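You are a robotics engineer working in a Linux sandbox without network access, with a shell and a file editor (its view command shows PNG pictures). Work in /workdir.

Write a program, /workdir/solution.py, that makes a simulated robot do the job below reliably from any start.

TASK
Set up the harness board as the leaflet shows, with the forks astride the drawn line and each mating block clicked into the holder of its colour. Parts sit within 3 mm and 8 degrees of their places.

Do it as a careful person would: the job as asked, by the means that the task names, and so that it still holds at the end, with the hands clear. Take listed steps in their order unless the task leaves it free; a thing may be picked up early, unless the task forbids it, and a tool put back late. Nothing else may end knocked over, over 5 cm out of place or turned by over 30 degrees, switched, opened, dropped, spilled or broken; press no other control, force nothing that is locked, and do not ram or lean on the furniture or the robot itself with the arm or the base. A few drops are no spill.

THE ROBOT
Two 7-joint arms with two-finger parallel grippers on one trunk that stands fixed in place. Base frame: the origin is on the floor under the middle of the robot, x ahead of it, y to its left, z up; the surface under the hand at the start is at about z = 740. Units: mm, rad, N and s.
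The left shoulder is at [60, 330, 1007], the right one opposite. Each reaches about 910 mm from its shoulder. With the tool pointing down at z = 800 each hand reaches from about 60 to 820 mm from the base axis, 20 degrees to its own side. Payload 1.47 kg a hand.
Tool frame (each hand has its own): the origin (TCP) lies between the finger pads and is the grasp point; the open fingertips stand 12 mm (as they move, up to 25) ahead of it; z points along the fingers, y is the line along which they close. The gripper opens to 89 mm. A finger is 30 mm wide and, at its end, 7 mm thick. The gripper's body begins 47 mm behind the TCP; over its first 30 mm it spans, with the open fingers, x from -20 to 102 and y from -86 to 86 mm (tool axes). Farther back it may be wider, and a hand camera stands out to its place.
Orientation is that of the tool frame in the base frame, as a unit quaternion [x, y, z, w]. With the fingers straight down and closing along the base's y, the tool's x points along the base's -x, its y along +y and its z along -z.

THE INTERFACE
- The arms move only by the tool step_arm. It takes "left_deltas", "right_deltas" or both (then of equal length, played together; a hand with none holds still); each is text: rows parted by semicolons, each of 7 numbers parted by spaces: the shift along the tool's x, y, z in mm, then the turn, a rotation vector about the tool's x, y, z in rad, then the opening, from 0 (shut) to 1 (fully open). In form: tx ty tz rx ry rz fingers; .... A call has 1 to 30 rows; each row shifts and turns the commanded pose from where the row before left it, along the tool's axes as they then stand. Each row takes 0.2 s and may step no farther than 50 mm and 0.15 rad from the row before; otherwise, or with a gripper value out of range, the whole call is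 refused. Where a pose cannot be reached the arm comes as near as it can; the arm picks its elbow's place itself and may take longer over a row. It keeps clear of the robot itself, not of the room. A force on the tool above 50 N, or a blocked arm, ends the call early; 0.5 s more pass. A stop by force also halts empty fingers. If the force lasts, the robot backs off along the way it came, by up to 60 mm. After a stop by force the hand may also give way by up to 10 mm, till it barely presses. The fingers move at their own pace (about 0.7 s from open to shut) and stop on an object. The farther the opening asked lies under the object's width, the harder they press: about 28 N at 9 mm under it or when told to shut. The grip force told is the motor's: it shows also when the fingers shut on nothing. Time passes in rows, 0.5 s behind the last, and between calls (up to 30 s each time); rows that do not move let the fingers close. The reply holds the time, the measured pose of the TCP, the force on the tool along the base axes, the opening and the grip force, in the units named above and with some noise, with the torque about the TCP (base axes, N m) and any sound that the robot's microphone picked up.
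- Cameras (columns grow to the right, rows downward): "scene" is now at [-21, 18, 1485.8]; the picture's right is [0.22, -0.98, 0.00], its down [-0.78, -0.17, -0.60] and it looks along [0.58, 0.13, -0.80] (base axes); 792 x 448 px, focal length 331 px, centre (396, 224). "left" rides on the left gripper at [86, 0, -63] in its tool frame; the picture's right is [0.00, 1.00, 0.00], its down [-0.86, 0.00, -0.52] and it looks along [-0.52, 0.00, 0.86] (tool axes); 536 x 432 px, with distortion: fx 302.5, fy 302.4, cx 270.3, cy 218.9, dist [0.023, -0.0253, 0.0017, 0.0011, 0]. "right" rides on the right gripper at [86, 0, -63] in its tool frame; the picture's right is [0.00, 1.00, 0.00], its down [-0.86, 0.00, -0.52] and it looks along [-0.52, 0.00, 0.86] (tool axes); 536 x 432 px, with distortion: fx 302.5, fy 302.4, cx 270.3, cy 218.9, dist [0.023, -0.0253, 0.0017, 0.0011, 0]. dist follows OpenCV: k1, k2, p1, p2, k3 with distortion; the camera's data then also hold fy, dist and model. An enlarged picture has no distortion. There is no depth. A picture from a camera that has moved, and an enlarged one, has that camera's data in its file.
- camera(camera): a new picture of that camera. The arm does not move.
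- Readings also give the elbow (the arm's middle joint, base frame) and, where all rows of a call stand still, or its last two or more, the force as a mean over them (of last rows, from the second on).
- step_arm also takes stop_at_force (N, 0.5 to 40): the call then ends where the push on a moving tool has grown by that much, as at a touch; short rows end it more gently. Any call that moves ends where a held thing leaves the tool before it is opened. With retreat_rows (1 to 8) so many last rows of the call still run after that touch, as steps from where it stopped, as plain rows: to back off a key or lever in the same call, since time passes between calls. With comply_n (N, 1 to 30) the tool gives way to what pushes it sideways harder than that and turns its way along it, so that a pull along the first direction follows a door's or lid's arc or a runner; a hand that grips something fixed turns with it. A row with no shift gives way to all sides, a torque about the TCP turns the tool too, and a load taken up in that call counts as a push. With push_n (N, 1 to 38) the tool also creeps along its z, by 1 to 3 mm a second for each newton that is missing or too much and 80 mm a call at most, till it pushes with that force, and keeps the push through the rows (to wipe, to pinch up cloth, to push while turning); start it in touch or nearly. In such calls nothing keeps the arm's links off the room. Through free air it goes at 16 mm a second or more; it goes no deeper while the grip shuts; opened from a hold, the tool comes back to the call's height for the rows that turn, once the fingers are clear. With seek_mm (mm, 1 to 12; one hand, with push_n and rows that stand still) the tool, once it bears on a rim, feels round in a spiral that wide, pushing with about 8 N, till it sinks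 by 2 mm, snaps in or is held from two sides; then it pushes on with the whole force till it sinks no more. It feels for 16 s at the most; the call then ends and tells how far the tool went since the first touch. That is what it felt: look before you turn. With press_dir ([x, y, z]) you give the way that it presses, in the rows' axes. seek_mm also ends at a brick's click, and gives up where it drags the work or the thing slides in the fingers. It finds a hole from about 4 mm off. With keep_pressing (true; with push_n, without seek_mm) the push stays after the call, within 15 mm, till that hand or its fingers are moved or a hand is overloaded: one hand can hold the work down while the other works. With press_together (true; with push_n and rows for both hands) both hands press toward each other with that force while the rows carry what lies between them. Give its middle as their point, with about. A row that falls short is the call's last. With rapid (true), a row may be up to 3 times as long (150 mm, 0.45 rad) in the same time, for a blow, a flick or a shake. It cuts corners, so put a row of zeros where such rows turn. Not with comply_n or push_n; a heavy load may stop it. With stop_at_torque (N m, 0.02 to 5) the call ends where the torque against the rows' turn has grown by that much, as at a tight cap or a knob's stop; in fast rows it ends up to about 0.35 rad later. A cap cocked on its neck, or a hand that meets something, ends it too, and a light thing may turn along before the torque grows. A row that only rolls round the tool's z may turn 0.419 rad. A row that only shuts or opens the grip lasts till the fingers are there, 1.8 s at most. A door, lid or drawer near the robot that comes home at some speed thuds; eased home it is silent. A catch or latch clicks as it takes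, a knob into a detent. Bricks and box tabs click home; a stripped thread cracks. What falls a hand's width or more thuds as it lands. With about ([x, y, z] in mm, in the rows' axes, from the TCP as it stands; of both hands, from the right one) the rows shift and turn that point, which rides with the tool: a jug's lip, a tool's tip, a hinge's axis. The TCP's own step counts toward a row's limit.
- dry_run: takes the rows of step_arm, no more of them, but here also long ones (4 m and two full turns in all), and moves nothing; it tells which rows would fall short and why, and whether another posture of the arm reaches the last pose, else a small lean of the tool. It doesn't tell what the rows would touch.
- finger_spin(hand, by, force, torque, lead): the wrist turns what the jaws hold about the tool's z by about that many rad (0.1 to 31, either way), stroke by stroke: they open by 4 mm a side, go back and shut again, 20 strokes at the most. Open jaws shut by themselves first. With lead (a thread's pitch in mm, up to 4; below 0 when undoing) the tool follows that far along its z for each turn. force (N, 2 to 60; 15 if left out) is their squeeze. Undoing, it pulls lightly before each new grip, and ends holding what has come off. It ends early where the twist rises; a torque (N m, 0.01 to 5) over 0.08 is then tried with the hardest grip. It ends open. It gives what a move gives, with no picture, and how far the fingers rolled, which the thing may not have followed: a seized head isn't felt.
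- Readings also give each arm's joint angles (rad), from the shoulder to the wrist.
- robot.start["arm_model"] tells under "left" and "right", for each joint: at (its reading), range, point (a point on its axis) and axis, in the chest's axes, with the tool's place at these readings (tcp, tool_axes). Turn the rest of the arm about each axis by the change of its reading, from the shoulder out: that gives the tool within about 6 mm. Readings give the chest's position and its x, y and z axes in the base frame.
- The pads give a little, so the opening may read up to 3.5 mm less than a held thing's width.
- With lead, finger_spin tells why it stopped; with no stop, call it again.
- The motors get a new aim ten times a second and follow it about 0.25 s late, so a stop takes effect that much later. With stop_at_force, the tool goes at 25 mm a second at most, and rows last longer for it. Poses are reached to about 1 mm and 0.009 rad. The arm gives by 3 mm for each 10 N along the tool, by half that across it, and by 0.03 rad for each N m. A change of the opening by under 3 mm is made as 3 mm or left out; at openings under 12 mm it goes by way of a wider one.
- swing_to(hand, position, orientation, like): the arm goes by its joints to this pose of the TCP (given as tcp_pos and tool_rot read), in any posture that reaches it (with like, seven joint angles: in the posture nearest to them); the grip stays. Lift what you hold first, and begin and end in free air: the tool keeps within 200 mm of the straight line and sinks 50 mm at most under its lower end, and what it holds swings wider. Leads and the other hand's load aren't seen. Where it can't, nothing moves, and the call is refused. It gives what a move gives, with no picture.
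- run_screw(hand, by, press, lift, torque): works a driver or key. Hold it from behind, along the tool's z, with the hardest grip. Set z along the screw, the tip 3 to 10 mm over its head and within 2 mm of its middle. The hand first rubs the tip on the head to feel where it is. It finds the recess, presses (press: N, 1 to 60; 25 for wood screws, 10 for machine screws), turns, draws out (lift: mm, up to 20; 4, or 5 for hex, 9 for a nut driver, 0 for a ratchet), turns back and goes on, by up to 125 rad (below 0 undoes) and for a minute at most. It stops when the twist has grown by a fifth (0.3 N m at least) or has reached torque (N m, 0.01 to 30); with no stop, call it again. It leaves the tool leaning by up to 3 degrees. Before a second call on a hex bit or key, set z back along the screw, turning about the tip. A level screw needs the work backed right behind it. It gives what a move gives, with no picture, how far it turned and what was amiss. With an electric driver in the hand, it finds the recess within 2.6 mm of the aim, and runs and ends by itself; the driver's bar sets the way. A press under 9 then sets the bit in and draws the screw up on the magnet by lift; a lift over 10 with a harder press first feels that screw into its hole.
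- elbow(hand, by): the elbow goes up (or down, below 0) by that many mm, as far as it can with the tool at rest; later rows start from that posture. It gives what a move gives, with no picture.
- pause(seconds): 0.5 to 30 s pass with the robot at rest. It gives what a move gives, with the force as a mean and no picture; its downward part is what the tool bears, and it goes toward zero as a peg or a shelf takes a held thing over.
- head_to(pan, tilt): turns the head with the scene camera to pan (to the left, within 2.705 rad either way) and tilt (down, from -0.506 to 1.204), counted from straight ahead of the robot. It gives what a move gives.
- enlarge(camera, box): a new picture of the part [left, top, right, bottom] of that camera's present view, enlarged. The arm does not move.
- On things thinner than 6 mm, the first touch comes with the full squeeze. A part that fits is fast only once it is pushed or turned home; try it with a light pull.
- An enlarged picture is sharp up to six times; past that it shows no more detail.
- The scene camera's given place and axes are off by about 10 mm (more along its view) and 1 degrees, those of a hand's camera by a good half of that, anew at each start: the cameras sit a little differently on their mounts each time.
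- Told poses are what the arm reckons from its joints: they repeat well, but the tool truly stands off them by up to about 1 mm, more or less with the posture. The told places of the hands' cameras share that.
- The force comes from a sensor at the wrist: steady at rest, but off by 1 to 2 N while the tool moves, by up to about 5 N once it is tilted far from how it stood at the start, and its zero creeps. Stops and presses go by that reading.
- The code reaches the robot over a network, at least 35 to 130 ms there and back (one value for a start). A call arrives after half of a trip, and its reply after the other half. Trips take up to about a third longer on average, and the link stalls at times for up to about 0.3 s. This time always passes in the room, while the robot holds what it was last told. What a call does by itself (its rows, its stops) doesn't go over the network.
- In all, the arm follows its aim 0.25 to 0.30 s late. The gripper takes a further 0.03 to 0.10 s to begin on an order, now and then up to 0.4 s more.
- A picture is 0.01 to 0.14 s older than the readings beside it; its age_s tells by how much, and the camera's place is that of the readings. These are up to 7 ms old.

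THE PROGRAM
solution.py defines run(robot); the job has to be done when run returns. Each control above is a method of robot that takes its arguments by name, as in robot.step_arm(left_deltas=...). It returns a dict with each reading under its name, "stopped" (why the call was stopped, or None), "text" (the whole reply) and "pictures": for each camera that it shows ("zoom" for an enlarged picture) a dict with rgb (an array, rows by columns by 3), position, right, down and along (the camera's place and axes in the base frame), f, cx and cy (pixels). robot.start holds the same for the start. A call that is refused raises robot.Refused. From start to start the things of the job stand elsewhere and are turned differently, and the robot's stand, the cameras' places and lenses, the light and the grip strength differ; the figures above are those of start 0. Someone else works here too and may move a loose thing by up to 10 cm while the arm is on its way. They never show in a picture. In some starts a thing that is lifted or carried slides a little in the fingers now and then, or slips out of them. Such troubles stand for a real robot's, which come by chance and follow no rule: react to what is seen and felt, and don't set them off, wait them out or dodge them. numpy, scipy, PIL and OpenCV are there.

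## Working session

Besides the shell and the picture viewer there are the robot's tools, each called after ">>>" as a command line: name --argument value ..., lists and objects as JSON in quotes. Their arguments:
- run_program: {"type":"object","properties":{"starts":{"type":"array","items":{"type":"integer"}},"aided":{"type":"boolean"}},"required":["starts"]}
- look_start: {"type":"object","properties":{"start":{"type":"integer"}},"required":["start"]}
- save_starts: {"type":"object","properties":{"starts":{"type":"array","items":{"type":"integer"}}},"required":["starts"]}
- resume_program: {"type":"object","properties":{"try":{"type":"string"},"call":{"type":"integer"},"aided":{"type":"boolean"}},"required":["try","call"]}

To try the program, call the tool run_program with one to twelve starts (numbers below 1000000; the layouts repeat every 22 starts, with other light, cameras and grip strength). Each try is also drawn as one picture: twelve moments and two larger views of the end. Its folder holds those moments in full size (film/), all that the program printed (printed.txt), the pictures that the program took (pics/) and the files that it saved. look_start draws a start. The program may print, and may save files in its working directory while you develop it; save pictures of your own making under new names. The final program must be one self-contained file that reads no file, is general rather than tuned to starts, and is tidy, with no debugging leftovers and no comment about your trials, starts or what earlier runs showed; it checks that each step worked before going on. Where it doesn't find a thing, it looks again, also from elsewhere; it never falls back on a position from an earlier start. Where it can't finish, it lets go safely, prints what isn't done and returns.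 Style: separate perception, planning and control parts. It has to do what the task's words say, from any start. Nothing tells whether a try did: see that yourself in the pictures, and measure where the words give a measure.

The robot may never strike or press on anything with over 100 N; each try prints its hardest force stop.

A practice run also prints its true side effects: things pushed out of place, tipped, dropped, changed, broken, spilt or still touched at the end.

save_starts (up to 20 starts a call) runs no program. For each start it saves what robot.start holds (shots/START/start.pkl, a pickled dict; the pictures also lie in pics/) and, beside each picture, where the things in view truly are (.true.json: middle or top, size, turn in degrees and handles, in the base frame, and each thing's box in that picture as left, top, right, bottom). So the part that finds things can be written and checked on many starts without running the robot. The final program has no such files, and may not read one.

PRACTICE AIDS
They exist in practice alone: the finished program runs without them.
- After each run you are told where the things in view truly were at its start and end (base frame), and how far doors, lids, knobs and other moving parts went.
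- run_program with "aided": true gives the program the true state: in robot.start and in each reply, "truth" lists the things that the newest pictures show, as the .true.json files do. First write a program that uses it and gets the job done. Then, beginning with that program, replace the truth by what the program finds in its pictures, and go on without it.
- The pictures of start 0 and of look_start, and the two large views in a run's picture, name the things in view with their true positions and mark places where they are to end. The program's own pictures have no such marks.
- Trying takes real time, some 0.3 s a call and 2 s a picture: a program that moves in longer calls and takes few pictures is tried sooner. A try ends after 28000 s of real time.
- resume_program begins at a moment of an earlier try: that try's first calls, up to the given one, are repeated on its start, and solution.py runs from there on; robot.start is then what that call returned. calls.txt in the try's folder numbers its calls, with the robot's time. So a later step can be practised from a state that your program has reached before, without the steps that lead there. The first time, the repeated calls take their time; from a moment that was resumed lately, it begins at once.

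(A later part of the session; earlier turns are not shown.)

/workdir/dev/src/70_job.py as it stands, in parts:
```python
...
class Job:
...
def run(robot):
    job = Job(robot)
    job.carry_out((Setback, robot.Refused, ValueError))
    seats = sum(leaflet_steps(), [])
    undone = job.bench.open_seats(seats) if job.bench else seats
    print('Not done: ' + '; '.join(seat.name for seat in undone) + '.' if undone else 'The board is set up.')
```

View /workdir/dev/a.png

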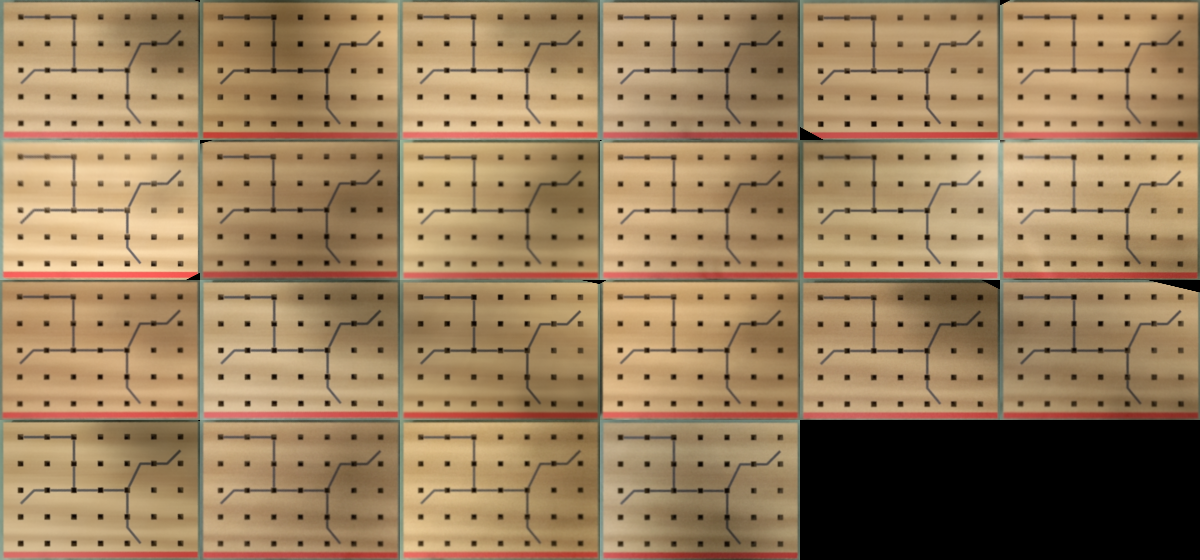

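```bash
cd /workdir && cat dev/build.sh && wc -l dev/src/*.py && cat dev/src/00_head.py && tail -n 120 dev/src/70_job.py
```

```text
#!/bin/bash
# usage: build.sh [final | extra files appended]; writes dev/lib.py always
cd /workdir
cat dev/src/*.py | sed 's/^\(    fit = max(fits, key=lambda entry: entry\[0\])\[1\]\)$/\1; sight.fit = fit/' > dev/lib.py
if [ "$1" = "final" ]; then cat dev/src/*.py > solution.py; elif [ -n "$1" ]; then cat dev/lib.py "$@" > solution.py; fi
   144 dev/src/00_head.py
   186 dev/src/10_models.py
    66 dev/src/15_kin.py
   312 dev/src/20_vision.py
   104 dev/src/22_board.py
   204 dev/src/24_parts.py
   111 dev/src/26_map.py
   167 dev/src/28_closeup.py
   143 dev/src/40_space.py
   311 dev/src/44_grasps.py
   133 dev/src/48_bench.py
   212 dev/src/60_control.py
   335 dev/src/70_job.py
  2428 total
"""Set up the harness board: four posts, five forks, three holders, three mating blocks.

The file has these parts: geometry, models (parts, board, robot), perception,
planning, control and the job itself. Lengths are in mm and poses are 4x4
matrices; angles are in degrees, joint angles in radians.
"""
from collections import Counter
from dataclasses import dataclass, field, replace
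from functools import cached_property, lru_cache
from itertools import combinations_with_replacement, product

import cv2
import numpy as np
from scipy import fft
from scipy.optimize import least_squares
from scipy.spatial import ConvexHull
from scipy.spatial.transform import Rotation


# ======================================================================
# Geometry
# ======================================================================

def pose(rotation, position=(0, 0, 0)):
    matrix = np.eye(4)
    matrix[:3, :3] = rotation
    matrix[:3, 3] = position
    return matrix


def shift(x=0.0, y=0.0, z=0.0):
    return pose(np.eye(3), (x, y, z))


def turn(axis, degrees):
    return pose(Rotation.from_euler(axis, degrees, degrees=True).as_matrix())


def twist(vector):
    """Pose from a shift and a rotation vector in degrees."""
    return pose(Rotation.from_rotvec(vector[3:], degrees=True).as_matrix(), vector[:3])


def inverse(matrix):
    return np.linalg.inv(matrix)


def apply(matrix, points):
    """Points (n, 3) moved by a pose, or by each of an array of poses."""
    return points @ np.swapaxes(matrix[..., :3, :3], -1, -2) + matrix[..., None, :3, 3]


def apart(a, b):
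    """Distance and angle between two poses."""
    cosine = (np.trace(a[:3, :3].T @ b[:3, :3]) - 1) / 2
    return np.linalg.norm(a[:3, 3] - b[:3, 3]), np.degrees(np.arccos(np.clip(cosine, -1, 1)))


def unit(vectors):
    return vectors / (np.linalg.norm(vectors, axis=-1, keepdims=True) + 1e-12)


def box(x, y, z):
    """Corners of a box; a single number stands for a range about zero."""
    ranges = [r if isinstance(r, tuple) else (-r, r) for r in (x, y, z)]
    return np.array(list(product(*ranges)), float)


def bevelled(corners, size):
    """Corners of a box with all its edges cut back."""
    inward = np.sign(corners.mean(0) - corners) * size
    return np.vstack([corners + inward * (1 - axis) for axis in np.eye(3)])


def loft(*levels):
    """Corners of a convex solid from (half x, half y, z) rectangles."""
    return np.vstack([box(x, y, (z, z))[::2] for x, y, z in levels])


def lathe(*levels):
    """Corners of a convex round solid from (radius, z) circles."""
    angles = np.radians(np.arange(0, 360, 15))
    return np.vstack([np.c_[r * np.cos(angles), r * np.sin(angles), np.full(len(angles), z)]
                      for r, z in levels])


def along(start, end, spacing):
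    """Evenly spread points on a segment, its ends left out."""
    count = max(1, int(round(np.linalg.norm(end - start) / spacing)))
    return start + (np.arange(count)[:, None] + 0.5) / count * (end - start)


class Shape:
    """A union of convex pieces, with sample points on the edges that a camera can see.

    Openings are dark rectangles (x, y, z, half x, half y) in faces that look up.
    """

    def __init__(self, pieces, openings=(), spacing=1.5):
        self.pieces = pieces
        self.corners = np.vstack(pieces)
        self.middle = (self.corners.min(0) + self.corners.max(0)) / 2
        self.radius = np.linalg.norm(self.corners - self.middle, axis=1).max()
        hulls = [ConvexHull(piece) for piece in pieces]
        self.heart = max(hulls, key=lambda hull: hull.volume).points.mean(0)
        planes = [np.unique(hull.equations.round(5), axis=0) for hull in hulls]
        self.planes = np.array([np.resize(p, (max(map(len, planes)), 4)) for p in planes])
        edges = [edge for hull in hulls for edge in self._hull_edges(hull)]
        edges += [edge for opening in openings for edge in self._rim_edges(*opening)]
        samples = [along(edge[0], edge[1], spacing) for edge in edges]
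        owner = np.repeat(np.arange(len(edges)), [len(s) for s in samples])
        start, end, self.face_a, self.face_b, self.outward, self.rim = (
            np.array(column)[owner] for column in zip(*edges))
        self.points = np.vstack(samples)
        self.tangents = unit(end - start)
        self.lengths = np.linalg.norm(end - start, axis=1) / np.bincount(owner)[owner]
        self.sharp = (self.face_a * self.face_b).sum(1) < np.cos(np.radians(50))

    @staticmethod
    def _hull_edges(hull):
        for face, neighbours in enumerate(hull.neighbors):
            for corner, other in enumerate(neighbours):
                a, b = hull.equations[[face, other], :3]
                if other > face and a @ b < 0.9999:
                    start, end = hull.points[np.delete(hull.simplices[face], corner)]
                    yield start, end, a, b, unit(a + b), False

    @staticmethod
    def _rim_edges(x, y, z, half_x, half_y):
        up = np.array([0.0, 0.0, 1.0])
        for outward in np.array([[1.0, 0, 0], [-1, 0, 0], [0, 1, 0], [0, -1, 0]]):
            centre = (x, y, z) + outward * (half_x, half_y, 0)
            half = np.cross(up, outward) * (half_x - 0.8, half_y - 0.8, 0)
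            yield centre - half, centre + half, up, up, outward, True

    def first_hit(self, eye, targets):
        """Where the rays from eye meet the shape (1 is at the target, inf is a miss)."""
        height = self.planes[..., :3] @ eye + self.planes[..., 3]
        slope = np.einsum('pkc,nc->npk', self.planes[..., :3], targets - eye, optimize=True)
        slope[np.abs(slope) < 1e-9] = 1e-9
        crossing = -height / slope
        enter = np.where(slope < 0, crossing, -np.inf).max(2)
        leave = np.where(slope > 0, crossing, np.inf).min(2)
        return np.where(enter < leave, enter, np.inf).min(1)
            short = self.push_in(arm, shift(*aside) @ goal @ turn('z', spin) @ hold.grasp.tool)
            if arm.snapped if part.kind is BLOCK else short < depth / 2:
                return self.leave_in_seat(arm, goal)
            if short > depth - 6:
                arm.find_load_at(as_felt(part.pose, apply(arm.tool, eye)[0], short - depth))
        self.bench.doubt_holder(seat)
        raise BadHold(f'the {seat.name} does not go in')

    def sight_goal(self, arm, goal, view):
        """The pose of the seat, turned as the load is, from a close view or else from a wider one."""
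        part, seat = arm.hold.part, arm.hold.seat
        where = sight_seat(seat, self.bench.board, view, self.bench.parts)
        if where is None:
            where = sight_seat(seat, self.bench.board, arm.look_closely(apply(goal, box(85, 85, 0))), self.bench.parts)
        if where is None:
            self.bench.doubt_holder(seat)
            raise Setback(f'the place of the {seat.name} is not in sight')
        return min(where @ symmetric_turns(part.kind), key=lambda turned: apart(turned, part.pose)[1])

    def push_in(self, arm, tool):
        """Lower the load to its seat, the more firmly the farther it enters; returns how far above it the load ends."""
        kind = arm.hold.part.kind
        arm.approach(shift(z=kind.depth + 5) @ tool)
        short = arm.feel_down(shift(z=-4) @ tool, 5) - 4 + SAG
        if short > (kind.depth - 3 if kind is BLOCK else 2.5):
            short = arm.feel_down(shift(z=-6) @ tool, 12) - 6 + SAG
        if kind is BLOCK and short < kind.depth - 3:
            for force, beyond in ((30, 20), (38, 32)):
                if not arm.snapped:
                    arm.feel_down(shift(z=-beyond) @ tool, force)
        return short

    def leave_in_seat(self, arm, goal):
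        """Let go and, unless a snap has told so, make sure by sight that the part is home."""
        part, seat = arm.hold.part, arm.hold.seat
        arm.let_go()
        part.pose = goal
        arm.rise()
        if part.kind is not BLOCK and not is_home(part, self.bench.parts, arm.look_at(part)):
            raise Setback(f'the {seat.name} does not stand right')
        part.seat, part.pose = seat, self.bench.board @ seat.pose

    # ---- Setbacks

    def back_off(self, keep_load):
        """Get the hands clear of the bench; a load is kept through one setback at most."""
        for arm in self.arms.values():
            if arm.hold is not None and not arm.grips(arm.hold.grasp.grip):
                self.bench.parts.remove(arm.hold.part)
                arm.let_go()
            arm.rise()
            if arm.hold is not None:
                arm.hold.setbacks += 1
                if arm.hold.setbacks > 1 or not keep_load:
                    self.put_aside(arm)

    def put_aside(self, arm):
        """Put the load on a free part of the table or, failing that, on whatever is under it."""
        move = self.bench.errand(arm.hold.part, None).from_hand(arm.side, arm.hold.grasp)
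        if move is not None and arm.hold.setbacks < 4:
            arm.hover(move.goal @ arm.hold.grasp.tool, self.space())
        height = apply(arm.tool, arm.cloud)[:, 2].min() - TABLE_Z
        if not arm.move(shift(z=15 - height) @ arm.tool, 3, stop_at_force=5):
            arm.feel_down(shift(z=-25) @ arm.tool, 3)
        arm.let_go()
        arm.rise()

    # ---- The whole

    def work_toward(self, seats):
        """Make one move toward filling these seats; tells whether there was one."""
        plan = None if self.busy_arm else plan_next(self.bench, seats)
        if isinstance(plan, Drag):
            self.free(plan)
        elif plan is not None:
            self.take(plan)
        elif self.busy_arm is None:
            return False
        if self.busy_arm:
            self.put(self.busy_arm)
        self.aim = None
        return True

    def assemble(self):
        """Work through the leaflet; a step is left unfinished only after several fresh looks."""
        for step in leaflet_steps():
            kind = step[0].kind
            while (seats := self.bench.ready_seats(step)) and self.moves < MOST_MOVES:
                self.moves += 1
                if not self.work_toward(seats):
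                    self.dead_ends[kind] += 1
                    if self.dead_ends[kind] > 3:
                        break
                    raise Setback(f'no {kind.name} can be taken')

    def carry_out(self, troubles):
        """Do the job, looking over the bench anew after each setback, and end with the hands clear."""
        keep_load = True
        for rounds_left in range(MOST_SETBACKS, -4, -1):
            try:
                self.back_off(keep_load and rounds_left > 0)
                if rounds_left > 0:
                    self.survey()
                    self.assemble()
                    self.inspect()
                return self.park(*SIDES)
            except troubles as trouble:
                print(f'Setback: {trouble}.')
                keep_load = not isinstance(trouble, BadHold)
                if self.aim is not None:
                    self.shunned.append(self.aim)
                self.aim = None


def run(robot):
    job = Job(robot)
    job.carry_out((Setback, robot.Refused, ValueError))
    seats = sum(leaflet_steps(), [])
    undone = job.bench.open_seats(seats) if job.bench else seats
    print('Not done: ' + '; '.join(seat.name for seat in undone) + '.' if undone else 'The board is set up.')
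```

```bash
cd /workdir && cat dev/src/10_models.py dev/src/15_kin.py dev/src/22_board.py
```

```text
# ======================================================================
# Models: the parts, the board, the leaflet's plan and the robot
# ======================================================================

TABLE_Z = 740.0
BOARD_Z = 760.0
PITCH = 40.0

UNSEEN, OTHER, TABLE, WOOD, RED, GREEN, BLUE, YELLOW, DARK, PALE, HAND = range(11)
COLOURS = {'red': RED, 'green': GREEN, 'blue': BLUE}


def peg(x=0.0):
    return loft((2.45, 2.45, 0), (3.82, 3.82, 2.2), (3.82, 3.82, 14)) + (x, 0, 0)


@dataclass(frozen=True, eq=False)
class Grip:
    """Two opposite faces that the pads may close on."""
    frame: np.ndarray   # midway between the faces, with y along the closing line
    width: float        # between the faces
    span: float         # of the part along the closing line, where the fingers pass it
    half: tuple         # half the faces' extent along the frame's x and z
    edge_on: bool = False   # the hand's camera sees little of the part in this grip
    makeshift: bool = False     # good only for shifting a part that lies with the frame's x upright
    aside: float = 0.0      # how far the pads are to stand off the faces' middle


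def side_grip(azimuth, width, span, half, low, high, **traits):
    return Grip(shift(z=(low + high) / 2) @ turn('z', azimuth - 90), width, span, (half, (high - low) / 2), **traits)


@dataclass(frozen=True, eq=False)
class Kind:
    """A kind of part. Its frame has the origin at the tip of its peg or plug and z up."""
    name: str
    shape: Shape
    grips: tuple
    rests: tuple        # rotations in which it can rest: upright, lying, then the rare ones
    symmetry: int       # it fits again after this turn about z
    depth: float        # how far it sinks when it goes home
    support: float      # the share of its edges that a close view has to bear out
    round: bool = False
    top_heavy: bool = False


UPRIGHT, HEAD_DOWN = np.eye(4), turn('x', 180)

POST = Kind(
    'post',
    Shape([peg(), lathe((9.45, 14), (9.45, 18)), lathe((7, 18), (7, 54)),
           lathe((7, 54), (9.9, 55.7), (9.9, 60), (8.4, 61.5))]),
    (*(side_grip(azimuth, 20, 20, 6, 52, 63) for azimuth in range(0, 180, 30)),
     side_grip(90, 19, 19, 6, 8, 20, makeshift=True),
     *(Grip(shift(z=30.75) @ turn('x', 90), 61.5, 61.5, (6, 3), makeshift=True, aside=aside) for aside in (-12, 12))),
    (UPRIGHT, turn('x', 90), HEAD_DOWN), symmetry=90, depth=14, support=0.55, round=True, top_heavy=True)

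FORK = Kind(
    'fork',
    Shape([peg()] + [bevelled(piece, 0.95) for piece in (
        box(8, 8, (14, 18)), box(5.75, 5.75, (16, 36)), box(12.75, 5.8, (34, 40)),
        box((-12.8, -9), 5.8, (37, 61.8)), box((9, 12.8), 5.8, (37, 61.8)))]),
    (side_grip(0, 26, 26, 6, 34, 62), side_grip(90, 12, 16, 13, 34, 62, edge_on=True),
     *(side_grip(azimuth, 16, 16, 6, 6, 18, makeshift=True) for azimuth in (0, 90))),
    (UPRIGHT, turn('x', 92.6), turn('y', 76), HEAD_DOWN), symmetry=180, depth=14, support=0.55, top_heavy=True)

HOLDER = Kind(
    'holder',
    Shape([peg(-20), peg(20), box(27.85, 12.9, (14.2, 29.9))], [(0, 0, 29.9, 12.35, 7.3)]),
    (side_grip(0, 56, 56, 13, 14, 30), side_grip(90, 26, 26, 16, 14, 30)),
    (UPRIGHT, turn('x', 90), turn('x', 53), turn('y', 90), HEAD_DOWN), symmetry=180, depth=14, support=0.72)

BLOCK = Kind(
    'block',
    Shape([loft((10.65, 5.75, 0), (12, 7, 1.85), (12, 7, 11.5)), box(13.95, 8.85, (11.1, 29.9))],
          [(x, 0, 29.9, 5.05, 5.65) for x in (-6.65, 6.65)]),
    (side_grip(0, 28, 28, 9, 11, 30), side_grip(90, 18, 18, 14, 11, 30),
     Grip(shift(z=15) @ turn('x', 90), 30, 30, (11, 6))),
    (UPRIGHT, turn('x', 90), turn('y', 90), HEAD_DOWN), symmetry=180, depth=11, support=0.62)

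KINDS = (POST, FORK, HOLDER, BLOCK)


def resting(kind, rest, yaw, x, y, floor):
    """Pose of a part that rests on a floor with its middle over (x, y)."""
    turned = turn('z', yaw) @ rest
    middle = turned[:3, :3] @ kind.shape.middle
    return shift(x - middle[0], y - middle[1], floor - (kind.shape.corners @ turned[2, :3]).min()) @ turned


def hole(column, row):
    """Place in the board's frame, whose origin is in the middle of the top face.

    Columns count from the left and rows from the back, with the red stripe in front.
    """
    return shift((column - 3) * PITCH, (2 - row) * PITCH)


BOARD_HALF = (146.0, 102.0)
STRIPE_WIDTH = 8.0
BOARD = Shape([box(*BOARD_HALF, (-20, 0))],
              [(*hole(c, r)[:3, 3], 4.0, 4.0) for c in range(7) for r in range(5)], spacing=2.2)


@dataclass(frozen=True, eq=False)
class Seat:
    """Where the leaflet wants a part: its pose in the board's frame."""
    kind: Kind
    colour: int
    pose: np.ndarray
    name: str


@lru_cache(maxsize=None)
def leaflet_steps():
    """The leaflet's steps in their order, each a list of seats."""
    def seat(kind, colour, column, row, yaw, top=0, name=''):
        where = hole(column, row) @ shift(z=top - kind.depth) @ turn('z', yaw)
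        return Seat(kind, colour, where, f'{name} {kind.name} at column {column}, row {row}'.strip())

    posts = [(0, 0, 0), (2, 0, 0), (2, 2, 0), (4, 2, 0)]
    forks = [(2, 1, 0), (4, 3, 0), (1, 2, 90), (3, 2, 90), (5, 1, 90)]
    holders = {'red': (0, 2.5, 90), 'blue': (6, 0.5, 90), 'green': (4.5, 4, 0)}
    return [[seat(POST, YELLOW, *place) for place in posts],
            [seat(FORK, DARK, *place) for place in forks],
            [seat(HOLDER, COLOURS[name], *place, 0, name) for name, place in holders.items()],
            [seat(BLOCK, COLOURS[name], *place, 16, name) for name, place in holders.items()]]


SIDES = ('left', 'right')
SIGN = {'left': 1, 'right': -1}
FULL_OPENING = 89.0
POINTING_DOWN = turn('y', 180)


def tool_pose(position, heading=0.0, tilt=0.0):
    """Tool pointing down with its camera looking toward heading; tilt lifts the camera."""
    return shift(*position) @ turn('z', heading) @ POINTING_DOWN @ turn('y', tilt)


def fingertip(width):
    """How far the fingertips stand ahead of the tool point at this opening."""
    return np.sqrt(55 ** 2 - (width / 2 - 9) ** 2) - 29.7


def finger_pieces(width):
    """Boxes around the fingers and their links, in the tool frame."""
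    tip, inner = fingertip(width), width / 2
    knuckle = min(inner + 53, 86)
    one = [box(16, (inner, inner + 7), (tip - 38, tip)),
           box(8, (inner, inner + 12), (tip - 38, tip - 10)),
           box(12, (inner, inner + 19), (tip - 50, tip - 38)),
           np.vstack([box(16, (inner, inner + 33), (tip - 50, tip - 50))[::2],
                      box(18, (inner, knuckle), (tip - 72, tip - 72))[::2]])]
    return one + [piece * (1, -1, 1) for piece in one]


def housing_pieces(width):
    """Boxes around the gripper's body, its camera and the wrist, in the tool frame."""
    return [box(20, min(width / 2 + 53, 86), (-85, fingertip(width) - 72)),
            np.vstack([box((-23, 33), 50, (-47, -47))[::2], box((-36, 38), 55, (-85, -85))[::2]]),
            box((-38, 40), 55, (-150, -85)),
            box(44, 44, (-290, -150)),
            box((-57, -30), 16, (-120, -80)),
            box((30, 116), 16, (-98, -57))]


def surface_points(piece, spacing):
    """Points on the faces of a box given as eight corners in the order of box()."""
    corners = piece.reshape(2, 2, 2, 3)
    steps = []
    for axis in range(3):
        length = np.linalg.norm(np.diff(corners, axis=axis), axis=-1).max()
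        steps.append(np.linspace(0, 1, int(np.ceil(length / spacing)) + 1))
    grid = np.array(list(product(*steps)))
    grid = grid[((grid == 0) | (grid == 1)).any(1)]
    u, v, w = (np.c_[1 - column, column] for column in grid.T)
    return np.einsum('ni,nj,nk,ijkc->nc', u, v, w, corners)


@lru_cache(maxsize=None)
def gripper_points(width):
    return np.vstack([surface_points(piece, 8) for piece in finger_pieces(width)]
                     + [surface_points(piece, 18) for piece in housing_pieces(width)])


SHOULDER = {side: np.array([60.0, 330.0 * SIGN[side], 1007.0]) for side in SIDES}
OFF_TRUNK = (152, 152, 152, 160, 185, 215)  # least distances from the robot's axis, from the elbow to the wrist
MIRROR = {'left': np.array([-1, 1, -1, 1, -1, 1, -1]), 'right': np.ones(7)}
JOINT_LOW = np.array([-3.054, -2.024, -3.054, -0.052, -3.054, -1.658, -3.054])
JOINT_HIGH = np.array([3.054, 2.059, 3.054, 3.159, 3.054, 3.106, 3.054])
UPPER_ARM = np.array([52.5, 0, 293.0])
FOREARM = np.array([-77.5, 0, 342.5])
WRIST_TO_TOOL = np.array([-76.0, 0, 246.8])


def forward(side, joints):
    """Tool poses, elbows and wrists for an array of joint angles."""
    q = np.atleast_2d(joints) * MIRROR[side]
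    upper = Rotation.from_euler('ZYZ', q[:, :3])
    fore = upper * Rotation.from_euler('Y', q[:, 3:4])
    hand = fore * Rotation.from_euler('ZY', q[:, 4:6])
    elbow = SHOULDER[side] + upper.apply(UPPER_ARM)
    wrist = elbow + fore.apply(FOREARM)
    tools = np.tile(np.eye(4), (len(q), 1, 1))
    tools[:, :3, :3] = (hand * Rotation.from_euler('Z', q[:, 6:] + np.pi)).as_matrix()
    tools[:, :3, 3] = wrist + hand.apply(WRIST_TO_TOOL)
    return tools, elbow, wrist


def solve_arm(side, tools, spins):
    """Joint angles (tools, postures, 7) for given angles of the last joint; NaN where none.

    Also returns the cosine of the elbow's swivel away from straight up.
    """
    def dot(a, b):
        return np.einsum('...c,...c->...', a, b)

    x, y, z, position = (tools[:, None, :3, column] for column in range(4))
    spins = np.tile(spins, 2)
    branch = np.repeat([1.0, -1.0], len(spins) // 2)
    cos, sin = np.cos(spins)[:, None], np.sin(spins)[:, None]
    hand_x, hand_y = sin * y - cos * x, -sin * x - cos * y
    wrist = position - SHOULDER[side] - WRIST_TO_TOOL[0] * hand_x - WRIST_TO_TOOL[2] * z
    upper, fore = np.linalg.norm(UPPER_ARM), np.linalg.norm(FOREARM)
    straight = np.arctan2(*UPPER_ARM[::2]) - np.arctan2(*FOREARM[::2])
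    with np.errstate(invalid='ignore', divide='ignore'):
        q4 = straight + np.arccos((dot(wrist, wrist) - upper ** 2 - fore ** 2) / (2 * upper * fore))
        lead = np.arctan2(UPPER_ARM[0] + FOREARM[0] * np.cos(q4) + FOREARM[2] * np.sin(q4),
                          UPPER_ARM[2] - FOREARM[0] * np.sin(q4) + FOREARM[2] * np.cos(q4))
        line = unit(wrist)
        share = dot(line, hand_y)
        across = unit(hand_y - share[..., None] * line)
        k = -share / np.tan(q4 - lead) / np.sqrt(1 - share ** 2)
        down = k[..., None] * across + (branch * np.sqrt(1 - k ** 2))[..., None] * np.cross(line, across)
    hinge = np.cross(line, down)
    upper_x = np.cos(lead)[..., None] * down + np.sin(lead)[..., None] * line
    upper_z = np.cos(lead)[..., None] * line - np.sin(lead)[..., None] * down
    fore_x = np.cos(q4)[..., None] * upper_x - np.sin(q4)[..., None] * upper_z
    fore_z = np.sin(q4)[..., None] * upper_x + np.cos(q4)[..., None] * upper_z
    flip = np.sign(-upper_x[..., 2])
    joints = np.stack([
        np.arctan2(flip * upper_z[..., 1], flip * upper_z[..., 0]),
        flip * np.arccos(np.clip(upper_z[..., 2], -1, 1)),
        np.arctan2(flip * hinge[..., 2], -flip * upper_x[..., 2]),
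        q4,
        np.arctan2(-dot(fore_x, hand_y), dot(hinge, hand_y)),
        np.arctan2(-dot(fore_z, hand_x), dot(fore_z, z)),
        np.broadcast_to(spins, q4.shape)], -1)
    return joints * MIRROR[side], -down[..., 2] / np.sqrt(1 - line[..., 2] ** 2)


# ======================================================================
# Perception: the board, and the cameras' calibration on it
# ======================================================================

BENCH = ((150, -760), (1060, 760))
MAP = Grid(*BENCH, 2.0)


def board_template(yaw, cell):
    """The board from above: wood against table around it, and the stripe."""
    grid = Grid((-200, -200), (200, 200), cell)
    x, y = BOARD_HALF

    def area(half_x, span_y):
        corners = apply(turn('z', yaw), box(half_x, span_y, 0))
        return fill_hulls(grid.size, [grid.pixels(corners)]).astype(np.float32)

    stripe = area(x, (-y, STRIPE_WIDTH - y))
    return 2 * area(x, y) - area(x + 14, y + 14), 10 * stripe


def match_board(view, near=None):
    """Rough pose of the board from its outline and stripe, and how well it matches (up to 1)."""
    cell = 3.0
    if near is None:
        grid, yaws = Grid(*BENCH, cell), np.arange(0, 360, 3)
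    else:
        grid = Grid(near[:2, 3] - 275, near[:2, 3] + 275, cell)
        yaws = np.degrees(np.arctan2(near[1, 0], near[0, 0])) + np.arange(-5, 6)
    labels = view.on_plane(view.labels, grid, BOARD_Z)
    wood = np.isin(labels, (WOOD, RED, GREEN, BLUE, YELLOW, DARK)).astype(np.float32) - (labels == TABLE)
    red = cv2.dilate((labels == RED).astype(np.float32), np.ones((3, 3)))
    best = (-np.inf, None)
    for yaw in yaws:
        body, stripe = board_template(yaw, cell)
        score = (cv2.matchTemplate(wood, body, cv2.TM_CCORR) + cv2.matchTemplate(red, stripe, cv2.TM_CCORR))
        row, column = np.unravel_index(score.argmax(), score.shape)
        share = score.max() / (np.abs(body).sum() + stripe.sum())
        if share > best[0]:
            best = (share, shift(*(grid.place(row, column) + 200), BOARD_Z) @ turn('z', yaw))
    return best[1], best[0]


def sight_rims(view, near, reach):
    """The rims of the board's holes in a view and the board's pose that they give, or None."""
    doubt = (10, 10, 12, 2, 2, 3)
    fit = fit_shape(BOARD, WOOD, [view], near, doubt, reach=reach, noise=0.3)
    fit = fit_shape(BOARD, WOOD, [view], fit.pose, doubt, reach=2, noise=0.3)
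    if fit.support < 0.45 or fit.seen < 200:
        return None
    return fit.edges[0].near(fit.pose, 0.8), fit.pose


def level(board):
    return shift(*board[:2, 3], BOARD_Z) @ turn('z', np.degrees(np.arctan2(board[1, 0], board[0, 0])))


def calibrate(rims, board, cameras):
    """Find the board's pose, and these cameras' mounting errors, that explain the rims seen."""
    doubt = np.r_[30, 30, 0.3, 0.1, 0.1, 5, (7, 7, 10, 0.7, 0.7, 0.7) * len(cameras)]

    def residuals(values):
        for camera, error in zip(cameras, values[6:].reshape(-1, 6)):
            camera.correction = twist(error)
        where = board @ twist(values[:6])
        return np.concatenate([edges.misses(where) / 4 for edges in rims] + [values / doubt])

    values = least_squares(residuals, np.zeros(len(doubt)), x_scale=doubt).x
    residuals(values)
    return level(board @ twist(values[:6]))


def consensus(rims, board, cameras):
    """Calibrate on the views that agree with each other; None if too few of them do."""
    rims = list(rims)
    while len(rims) >= 2 and all(sum(each.view.camera is camera for each in rims) >= 2 for camera in cameras):
        agreed = calibrate(rims, board, cameras)
        misses = [np.abs(each.misses(agreed)).mean() for each in rims]
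        if max(misses) < 2:
            return agreed
        del rims[np.argmax(misses)]
    return None


def locate_board(views, near, cameras=()):
    """The board's pose, or None if the views don't agree on it. The cameras named are calibrated on it."""
    for camera in cameras:
        camera.correction = np.eye(4)
    matches = [(view, *match_board(view, near)) for view in views]
    sightings = [(share, *sighting) for view, rough, share in matches
                 if share > 0.45 and (sighting := sight_rims(view, rough, 9))]
    scatter = 55 if cameras else 22
    groups = [[other for other in sightings if apart(other[2], where)[0] < scatter] for _, _, where in sightings]
    group = max(groups, key=lambda group: sum(share ** 3 for share, _, _ in group), default=None)
    board = group and consensus([rims for _, rims, _ in group], level(group[0][2]), cameras)
    if board is None:
        return None
    sightings = filter(None, (sight_rims(view, board, 7) for view in views))
    board = consensus([rims for rims, where in sightings if apart(where, board)[0] < 12], board, cameras)
    for view in views:
        view.mark_fingers()
    return board
```

```bash
cd /workdir && cat dev/src/60_control.py && sed -n 1,216p dev/src/70_job.py
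```

```text
# ======================================================================
# Control: the arms and the cameras
# ======================================================================

MOST_ROWS = 30


class Setback(Exception):
    """A step didn't work out; the job looks again and carries on."""


class BadHold(Setback):
    """A setback after which the part in the fingers has to be taken anew."""


class Head:
    SIZE = (792, 448)

    def __init__(self, robot):
        self.robot = robot
        self.camera = Camera('scene')
        self.wide = None

    def turn_to(self, pan, tilt):
        self.robot.head_to(pan=pan, tilt=tilt)

    def look(self):
        self.wide = View(self.camera, self.robot.camera(camera='scene')['pictures']['scene'])
        return self.wide

    def look_closely(self, points):
        """An enlarged picture of the region around some points."""
        frame = framing(self.wide.project(points)[0], self.SIZE)
        return View(self.camera, self.robot.enlarge(camera='scene', box=frame)['pictures']['zoom'])


def framing(pixels, size):
    """The box with the picture's proportions that holds these pixels, at most six times enlarged."""
    size = np.array(size, float)
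    low, high = np.clip(pixels.min(0), 0, size), np.clip(pixels.max(0), 0, size)
    half = size * np.clip(((high - low) / size).max(), 1 / 6, 1) / 2
    centre = np.clip((low + high) / 2, half, size - half)
    return [int(round(v)) for v in np.r_[centre - half, centre + half]]


@dataclass
class Hold:
    """A part in the fingers, and the seat that it is meant for."""
    part: Part
    grasp: Grasp
    seat: Seat
    picked_at: np.ndarray
    setbacks: int = 0


class Arm:
    SIZE = (536, 432)

    def __init__(self, robot, side):
        self.robot, self.side = robot, side
        self.camera = Camera(side)
        self.opening = FULL_OPENING
        self.hold = None
        self.snapped = False
        self._read(robot.start)
        self.wide = View(self.camera, robot.start['pictures'][side], self.tool, self.width)

    def _read(self, reply):
        side = self.side
        self.tool = pose(Rotation.from_quat(reply[f'{side}_tool_rot']).as_matrix(), reply[f'{side}_tcp_pos'])
        self.joints = np.array(reply[f'{side}_joint angles'], float)
        self.width = reply[f'{side}_width']
        self.snapped |= 'snap' in str(reply.get('heard'))
        if self.hold is not None:
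            self.hold.part.pose = self.tool @ inverse(self.hold.grasp.tool)
        return reply

    @property
    def load(self):
        """The pieces of the part held, in the tool frame."""
        if self.hold is None:
            return []
        return [apply(inverse(self.hold.grasp.tool), piece) for piece in self.hold.part.kind.shape.pieces]

    @property
    def cloud(self):
        """Points on the hand and its load, in the tool frame."""
        return np.vstack([gripper_points(round(self.width)), *self.load])

    def find_load_at(self, where):
        """Take note of the true pose of the part held."""
        self.hold.part.pose = where
        self.hold.grasp = replace(self.hold.grasp, tool=inverse(where) @ self.tool)

    def look(self):
        reply = self.robot.camera(camera=self.side)
        self.wide = View(self.camera, reply['pictures'][self.side], self.tool, self.width, self.load)
        return self.wide

    def look_closely(self, points):
        """An enlarged picture of the region around some points."""
        local = apply(inverse(self.tool @ self.camera.mount @ self.camera.correction), points)
        pixels = local[:, :2] / local[:, 2:] * self.wide.f + self.wide.matrix[:2, 2]
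        reply = self.robot.enlarge(camera=self.side, box=framing(pixels, self.SIZE))
        return View(self.camera, reply['pictures']['zoom'], self.tool, self.width)

    def look_at(self, part):
        return self.look_closely(part.middle + box(*[part.kind.shape.radius] * 3))

    def _play(self, rows, **options):
        """Run rows of shifts and turns; tells whether they were stopped."""
        lines = [' '.join(f'{v:.5f}' for v in (*row, self.opening / FULL_OPENING)) for row in rows]
        for first in range(0, len(lines), MOST_ROWS):
            text = {f'{self.side}_deltas': ';'.join(lines[first:first + MOST_ROWS])}
            if self._read(self.robot.step_arm(**text, **options))['stopped']:
                return True
        return False

    def _rows_to(self, target, step):
        change = inverse(self.tool) @ target
        spin = Rotation.from_matrix(change[:3, :3]).as_rotvec()
        count = int(max(1, np.ceil(np.linalg.norm(change[:3, 3]) / step), np.ceil(np.linalg.norm(spin) / 0.1)))
        return [np.r_[Rotation.from_rotvec(-spin * i / count).apply(change[:3, 3]), spin] / count
                for i in range(count)]

    def move(self, target, step=25.0, **options):
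        """Go in a straight line; tells whether something stopped the move."""
        return self._play(self._rows_to(target, step), **options)

    def set_opening(self, width):
        self.opening = float(np.clip(width, 0, FULL_OPENING))
        self._play([np.zeros(6)])

    def swing(self, joints, tool=None, halvings=3):
        """Go by the joints to a posture, in shorter hops if a long one is refused; tells whether it was stopped."""
        tool = forward(self.side, joints)[0][0] if tool is None else tool
        try:
            reply = self.robot.swing_to(hand=self.side, position=tool[:3, 3].tolist(), like=joints.tolist(),
                                        orientation=Rotation.from_matrix(tool[:3, :3]).as_quat().tolist())
        except self.robot.Refused as refusal:
            if not halvings:
                raise Setback(f'the {self.side} arm cannot get there ({refusal})') from None
            midway = (self.joints + joints) / 2
            return self.swing(midway, None, halvings - 1) or self.swing(joints, tool, halvings - 1)
        return bool(self._read(reply)['stopped'])

    def route_to(self, target, space, like=None):
        goal = posture_for(self.side, target, space, like)
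        return None if goal is None else plan_route(self.side, self.joints, goal, self.cloud, space)

    def travel(self, target, space, like=None):
        """Go to a tool pose around the obstacles."""
        route = self.route_to(target, space, like)
        if route is None and self.climb(space):
            route = self.route_to(target, space, like)
        if route is None:
            raise Setback(f'the {self.side} arm has no free way')
        hops = in_hops(self.side, route)
        for joints in hops:
            if self.swing(joints, target if joints is hops[-1] else None):
                raise Setback(f'the {self.side} arm was stopped on its way')
        distance, angle = apart(self.tool, target)
        if distance > 8 or angle > 4:
            raise Setback(f'the {self.side} arm fell short')

    def climb(self, space):
        """Go some way straight up, if there is room; tells whether that worked."""
        higher = shift(z=min(90, CEILING - self.tool[2, 3])) @ self.tool
        return (higher[2, 3] > self.tool[2, 3] + 10 and posture_for(self.side, higher, space, self.joints) is not None
                and not self.move(higher, 5, stop_at_force=6))

    def hover(self, tool, space):
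        """Go to the pose above a tool pose, in a posture from which the arm can reach down to it."""
        self.travel(hover_over(tool, self.cloud), space, posture_for(self.side, tool, space))

    def approach(self, target):
        """Go in a straight line through what should be free air."""
        if self.move(target, 5, stop_at_force=6):
            raise Setback(f'the {self.side} hand met something')

    def feel_down(self, target, force):
        """Go gently to a pose, or till the push reaches force; returns how far above it the tool ends.

        Where the arm gives way before the force is reached, its aim is brought back to where the tool is.
        """
        self.snapped = False
        stopped = self.move(target, max(1, apart(self.tool, target)[0] / (MOST_ROWS - 0.5)), stop_at_force=force)
        short = self.tool[2, 3] - target[2, 3]
        if short > 2 and not stopped:
            self.move(shift(z=short) @ self.tool, 5)
        return short

    def wipe(self, way, force):
        """Go along a level way while pressing straight down."""
        rows = [np.zeros(6)] * 4 + self._rows_to(shift(*way) @ self.tool, 4)
        self._play(rows, push_n=force, press_dir=(-self.tool[2, :3]).tolist())

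    def rise(self):
        """Go straight up till the hand and its load clear all parts."""
        height = CRUISE_Z - apply(self.tool, self.cloud)[:, 2].min()
        if height > 2 and self.move(shift(z=height) @ self.tool, 15):
            raise Setback(f'the {self.side} hand was stopped as it rose')

    def grips(self, grip):
        """Whether the fingers stand as far apart as the faces of a grip."""
        return grip.width - 4 < self.width < grip.span + 3

    def let_go(self):
        grasp, self.hold = self.hold.grasp, None
        self.set_opening(grasp.opening)


# ======================================================================
# The job
# ======================================================================

PARKED = {side: tool_pose((230, 520 * SIGN[side], 1080)) for side in SIDES}
MOST_SETBACKS = 20
MOST_MOVES = 90
SAG = 0.8       # how far the tool goes on after a gentle touch
# Shifts along the line of sight and turns that are tried in turn when a part misses its seat.
DITHERS = ((0, 0), (0, 0), (0, 5), (1.8, 0), (0, -5), (-1.8, 0), (3.5, 0), (-3.5, 0))


def board_stations(side, board):
    """What the hand's camera is to look at, as (target, distance, heading, tilt)."""
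    ahead = bearing(side, board[:3, 3])
    return [(board[:3, 3], distance, ahead + SIGN[side] * heading, tilt)
            for distance, heading, tilt in ((260, 70, 10), (300, 0, -5), (260, -70, 10), (280, -130, 25))]


def survey_stations(side, board, round_):
    """Stations that cover an arm's half of the bench; they differ from round to round."""
    random = np.random.default_rng(round_)
    stations = []
    for x, y, heading, tilt in ((450, 430, -45, 0), (600, 430, -90, 15), (750, 150, -45, 0), (330, 0, 90, 0),
                                (330, 250, 135, 0), (600, 300, 135, 0), (750, 300, 135, 15)):
        x, y, heading = (x, y, heading) + min(round_, 1) * random.uniform(-1, 1, 3) * (50, 50, 30)
        stations.append((np.array([x, y * SIGN[side], TABLE_Z]), 400, heading * SIGN[side], tilt))
    return stations[:3] + board_stations(side, board) + stations[3:]


class Job:
    def __init__(self, robot):
        self.head = Head(robot)
        self.arms = {side: Arm(robot, side) for side in SIDES}
        self.rough = np.full(MAP.size, 900, np.float32)
        self.bench = None
        self.surveys = self.moves = 0
        self.dead_ends = Counter()
        self.aim = None
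        self.shunned = []

    # ---- Looking over the bench

    @property
    def busy_arm(self):
        return next((arm for arm in self.arms.values() if arm.hold is not None), None)

    @property
    def held(self):
        return [arm.hold.part for arm in self.arms.values() if arm.hold is not None]

    def space(self):
        return Space(self.rough) if self.bench is None else self.bench.space(*self.held)

    def park(self, *sides):
        for side in sides:
            if apart(self.arms[side].tool, PARKED[side])[0] > 10:
                self.arms[side].travel(PARKED[side], self.space())

    def overview(self):
        """The board's rough pose and rough heights, from the head."""
        for pan in (0.0, 0.3, -0.3):
            self.head.turn_to(pan, 0.92)
            wide = self.head.look()
            board, share = match_board(wide)
            if share > 0.35:
                halves = [self.head.look_closely(box((250, 950), y, (740, 800))) for y in ((-620, 20), (-20, 620))]
                return board, rough_heights([wide] + halves)
        raise Setback('the board is not in sight')

    def tour(self, arm, stations, space):
        """The views from those of the stations that the arm can get to."""
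        views = []
        for station in stations:
            tool = plan_viewpoint(arm.side, arm.camera.mount, *station, space, arm.cloud)
            if tool is not None and arm.route_to(tool, space) is not None:
                arm.travel(tool, space)
                views.append(arm.look())
        arm.travel(PARKED[arm.side], space)
        return views

    def survey(self):
        """Find the board, the parts and what else stands on the bench."""
        self.park(*SIDES)
        near, self.rough = self.overview()
        space, round_ = Space(self.rough), self.surveys
        self.surveys += 1
        views = [view for side, arm in self.arms.items()
                 for view in self.tour(arm, survey_stations(side, near, round_), space)]
        board = locate_board(views, near, [arm.camera for arm in self.arms.values() if self.bench is None])
        if board is None:
            raise Setback('the views of the board disagree')
        seated = self.bench.still_seated(board, views) if self.bench else []
        loose = find_parts(views, board, parts_besides(seated + self.held), seated)
        heights, racks = map_heights(views, board, seated + loose, self.rough)
        self.bench = Bench(board, seated + loose + self.held, heights, racks, self.shunned)
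        self.bench.adopt_those_in_place(loose)

    def look_for_changes(self, arm):
        """Take a picture and make sure that what it shows is still where it was."""
        view, bench = arm.look(), self.bench
        gone = [part for part in bench.parts if part not in self.held and is_gone(part, view)]
        if gone or wood_is_gone(view, bench.board, bench.racks):
            raise Setback('something on the bench has moved')

    def inspect(self):
        """Look at the board from several sides and make sure that all parts are still in it."""
        bench = self.bench
        self.park(*SIDES)
        arm = self.arms['left' if bench.board[1, 3] > 0 else 'right']
        views = self.tour(arm, board_stations(arm.side, bench.board), self.space())
        board = locate_board(views, bench.board)
        if board is None or len(bench.still_seated(board, views)) < len(bench.parts) - len(bench.loose_parts()):
            raise Setback('the board is not as it was left')

    # ---- Taking a part

    def reach_for(self, side, tool, opening):
        """Bring one empty hand over a tool pose, with the other out of the way; returns its arm."""
        arm = self.arms[side]
        self.park(*set(SIDES) - {side})
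        self.aim = tool
        arm.set_opening(opening)
        arm.hover(tool, self.space())
        self.look_for_changes(arm)
        return arm

    def free(self, drag):
        """Draw a part out of a tight place and see where it ends up."""
        arm = self.reach_for(drag.side, drag.tool, 0)
        arm.approach(shift(z=6) @ drag.tool)
        arm.feel_down(shift(z=-8) @ drag.tool, 3)
        arm.wipe(drag.way, 4)
        arm.rise()
        self.shunned.append(drag.tool)
        self.survey()

    def take(self, fetch):
        part, seat, move = fetch.part, fetch.seat, fetch.move
        for _ in range(4):
            arm = self.reach_for(move.side, part.pose @ move.grasp.tool, move.grasp.opening + FINGER_PLAY)
            where = sight_resting(part, self.bench.parts, arm.look_at(part))
            if where is None:
                raise Setback(f'a {part.kind.name} is not where it was')
            part.pose = where
            move = self.bench.errand(part, seat).from_above(where, arm.side, self.aim)
            if move is None:
                raise Setback(f'a {part.kind.name} cannot be taken as it lies')
            if move.side == arm.side and is_near(where @ move.grasp.tool, self.aim):
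                return self.grasp(arm, Hold(part, move.grasp, seat, where @ move.grasp.tool))
        raise Setback(f'no grasp suits a {part.kind.name}')

    def grasp(self, arm, hold):
        part, grip, tool = hold.part, hold.grasp.grip, hold.picked_at
        room = room_for_hand(grip, tool[None], self.bench.space(part))[0]
        arm.set_opening(hold.grasp.opening + min(FINGER_PLAY, room - 2))
        arm.approach(hover_over(tool, arm.cloud))
        arm.approach(shift(z=6) @ tool)
        arm.approach(tool)
        arm.set_opening(grip.width - 12)
        arm.hold = hold
        if not arm.grips(grip):
            raise Setback(f'the fingers missed a {part.kind.name}')
        arm.rise()
        self.sight_load(arm, arm.look_at(part), grip.edge_on)

    def sight_load(self, arm, view, keep_distance):
        """Measure how the part sits in the fingers; its distance from the camera may be better known already."""
        part, grip = arm.hold.part, arm.hold.grasp.grip
        where = sight_held(part, grip, view) if arm.grips(grip) else None
        if where is None:
            raise BadHold(f'a {part.kind.name} has slipped')
        arm.find_load_at(as_far_as(part.pose, where, view.eye) if keep_distance else where)

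    # ---- Putting it down or in

    def put(self, arm):
        hold = arm.hold
        move = self.bench.errand(hold.part, hold.seat).from_hand(arm.side, hold.grasp)
        if move is None:
            raise BadHold(f'there is no way on with a {hold.part.kind.name}')
        if not move.final and hold.seat is not None:
            self.shunned.append(hold.picked_at)
        self.aim = move.goal @ hold.grasp.tool
        arm.hover(self.aim, self.space())
        self.look_for_changes(arm)
        self.sight_load(arm, arm.look_at(hold.part), hold.grasp.grip.edge_on)
        if move.final:
            self.insert(arm, move.goal)
        else:
            self.set_down(arm, move.goal)

    def set_down(self, arm, goal):
        hold = arm.hold
        tool = goal @ hold.grasp.tool
        arm.approach(hover_over(tool, arm.cloud))
        arm.approach(shift(z=6) @ tool)
        arm.feel_down(shift(z=-5) @ tool, 3)
        arm.let_go()
        hold.part.pose = goal
        arm.rise()

    def insert(self, arm, goal):
        hold = arm.hold
        part, seat, depth = hold.part, hold.seat, hold.part.kind.depth
        height = self.bench.height_in_sight(part, goal, (goal @ hold.grasp.tool @ arm.camera.mount)[:3, 3])
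        for attempt, (farther, spin) in enumerate(DITHERS):
            arm.approach(shift(z=height) @ goal @ hold.grasp.tool)
            view = arm.look_closely(apply(goal, box(45, 45, (depth, height + 36))))
            self.sight_load(arm, view, attempt > 0 or hold.grasp.grip.edge_on)
            goal = self.sight_goal(arm, goal, view)
            eye = apply(inverse(arm.tool), view.eye[None])
            aside = farther * unit((goal[:3, 3] - view.eye) * (1, 1, 0))
            short = self.push_in(arm, shift(*aside) @ goal @ turn('z', spin) @ hold.grasp.tool)
```

```bash
cd /workdir && export OMP_NUM_THREADS=1 OPENBLAS_NUM_THREADS=1 && python - <<'E'
p='dev/src/70_job.py'
s=open(p).read()
a="""def run(robot):
    job = Job(robot)
"""
b='''def run(robot):
    """Do the job. A fit that a picture leaves without data raises ValueError, which counts as a setback."""
    job = Job(robot)
'''
assert s.count(a)==1
open(p,'w').write(s.replace(a,b))
E
dev/build.sh final && python -c "import solution; print('ok')" && python -m pyflakes solution.py 2>&1 | head; grep -n "open(\|np.load\|imread\|pickle\|imwrite\|truth\|print(" solution.py; awk 'length>120' solution.py | wc -l; grep -n -i "start [0-9]\|trial\|debug\|earlier run" solution.py; cp solution.py dev/final_v1.py; wc solution.py
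```

```text
ok
python3.13: No module named pyflakes
1034:def footprint(corners):
1113:        heights[grown(footprint(part.corners), 6)] = TABLE_Z
1115:    by_board = grown(footprint(apply(board, BOARD.corners)), 10)
1118:        racks[footprint(part.corners)] &= part.corners[:, 2].min() > TABLE_Z + 3
1148:    tops = ~grown(~(racks | footprint(apply(board, BOARD.corners))), 8)
2416:                print(f'Setback: {trouble}.')
2429:    print('Not done: ' + '; '.join(seat.name for seat in undone) + '.' if undone else 'The board is set up.')
0
  2429  14113 115116 solution.py
```

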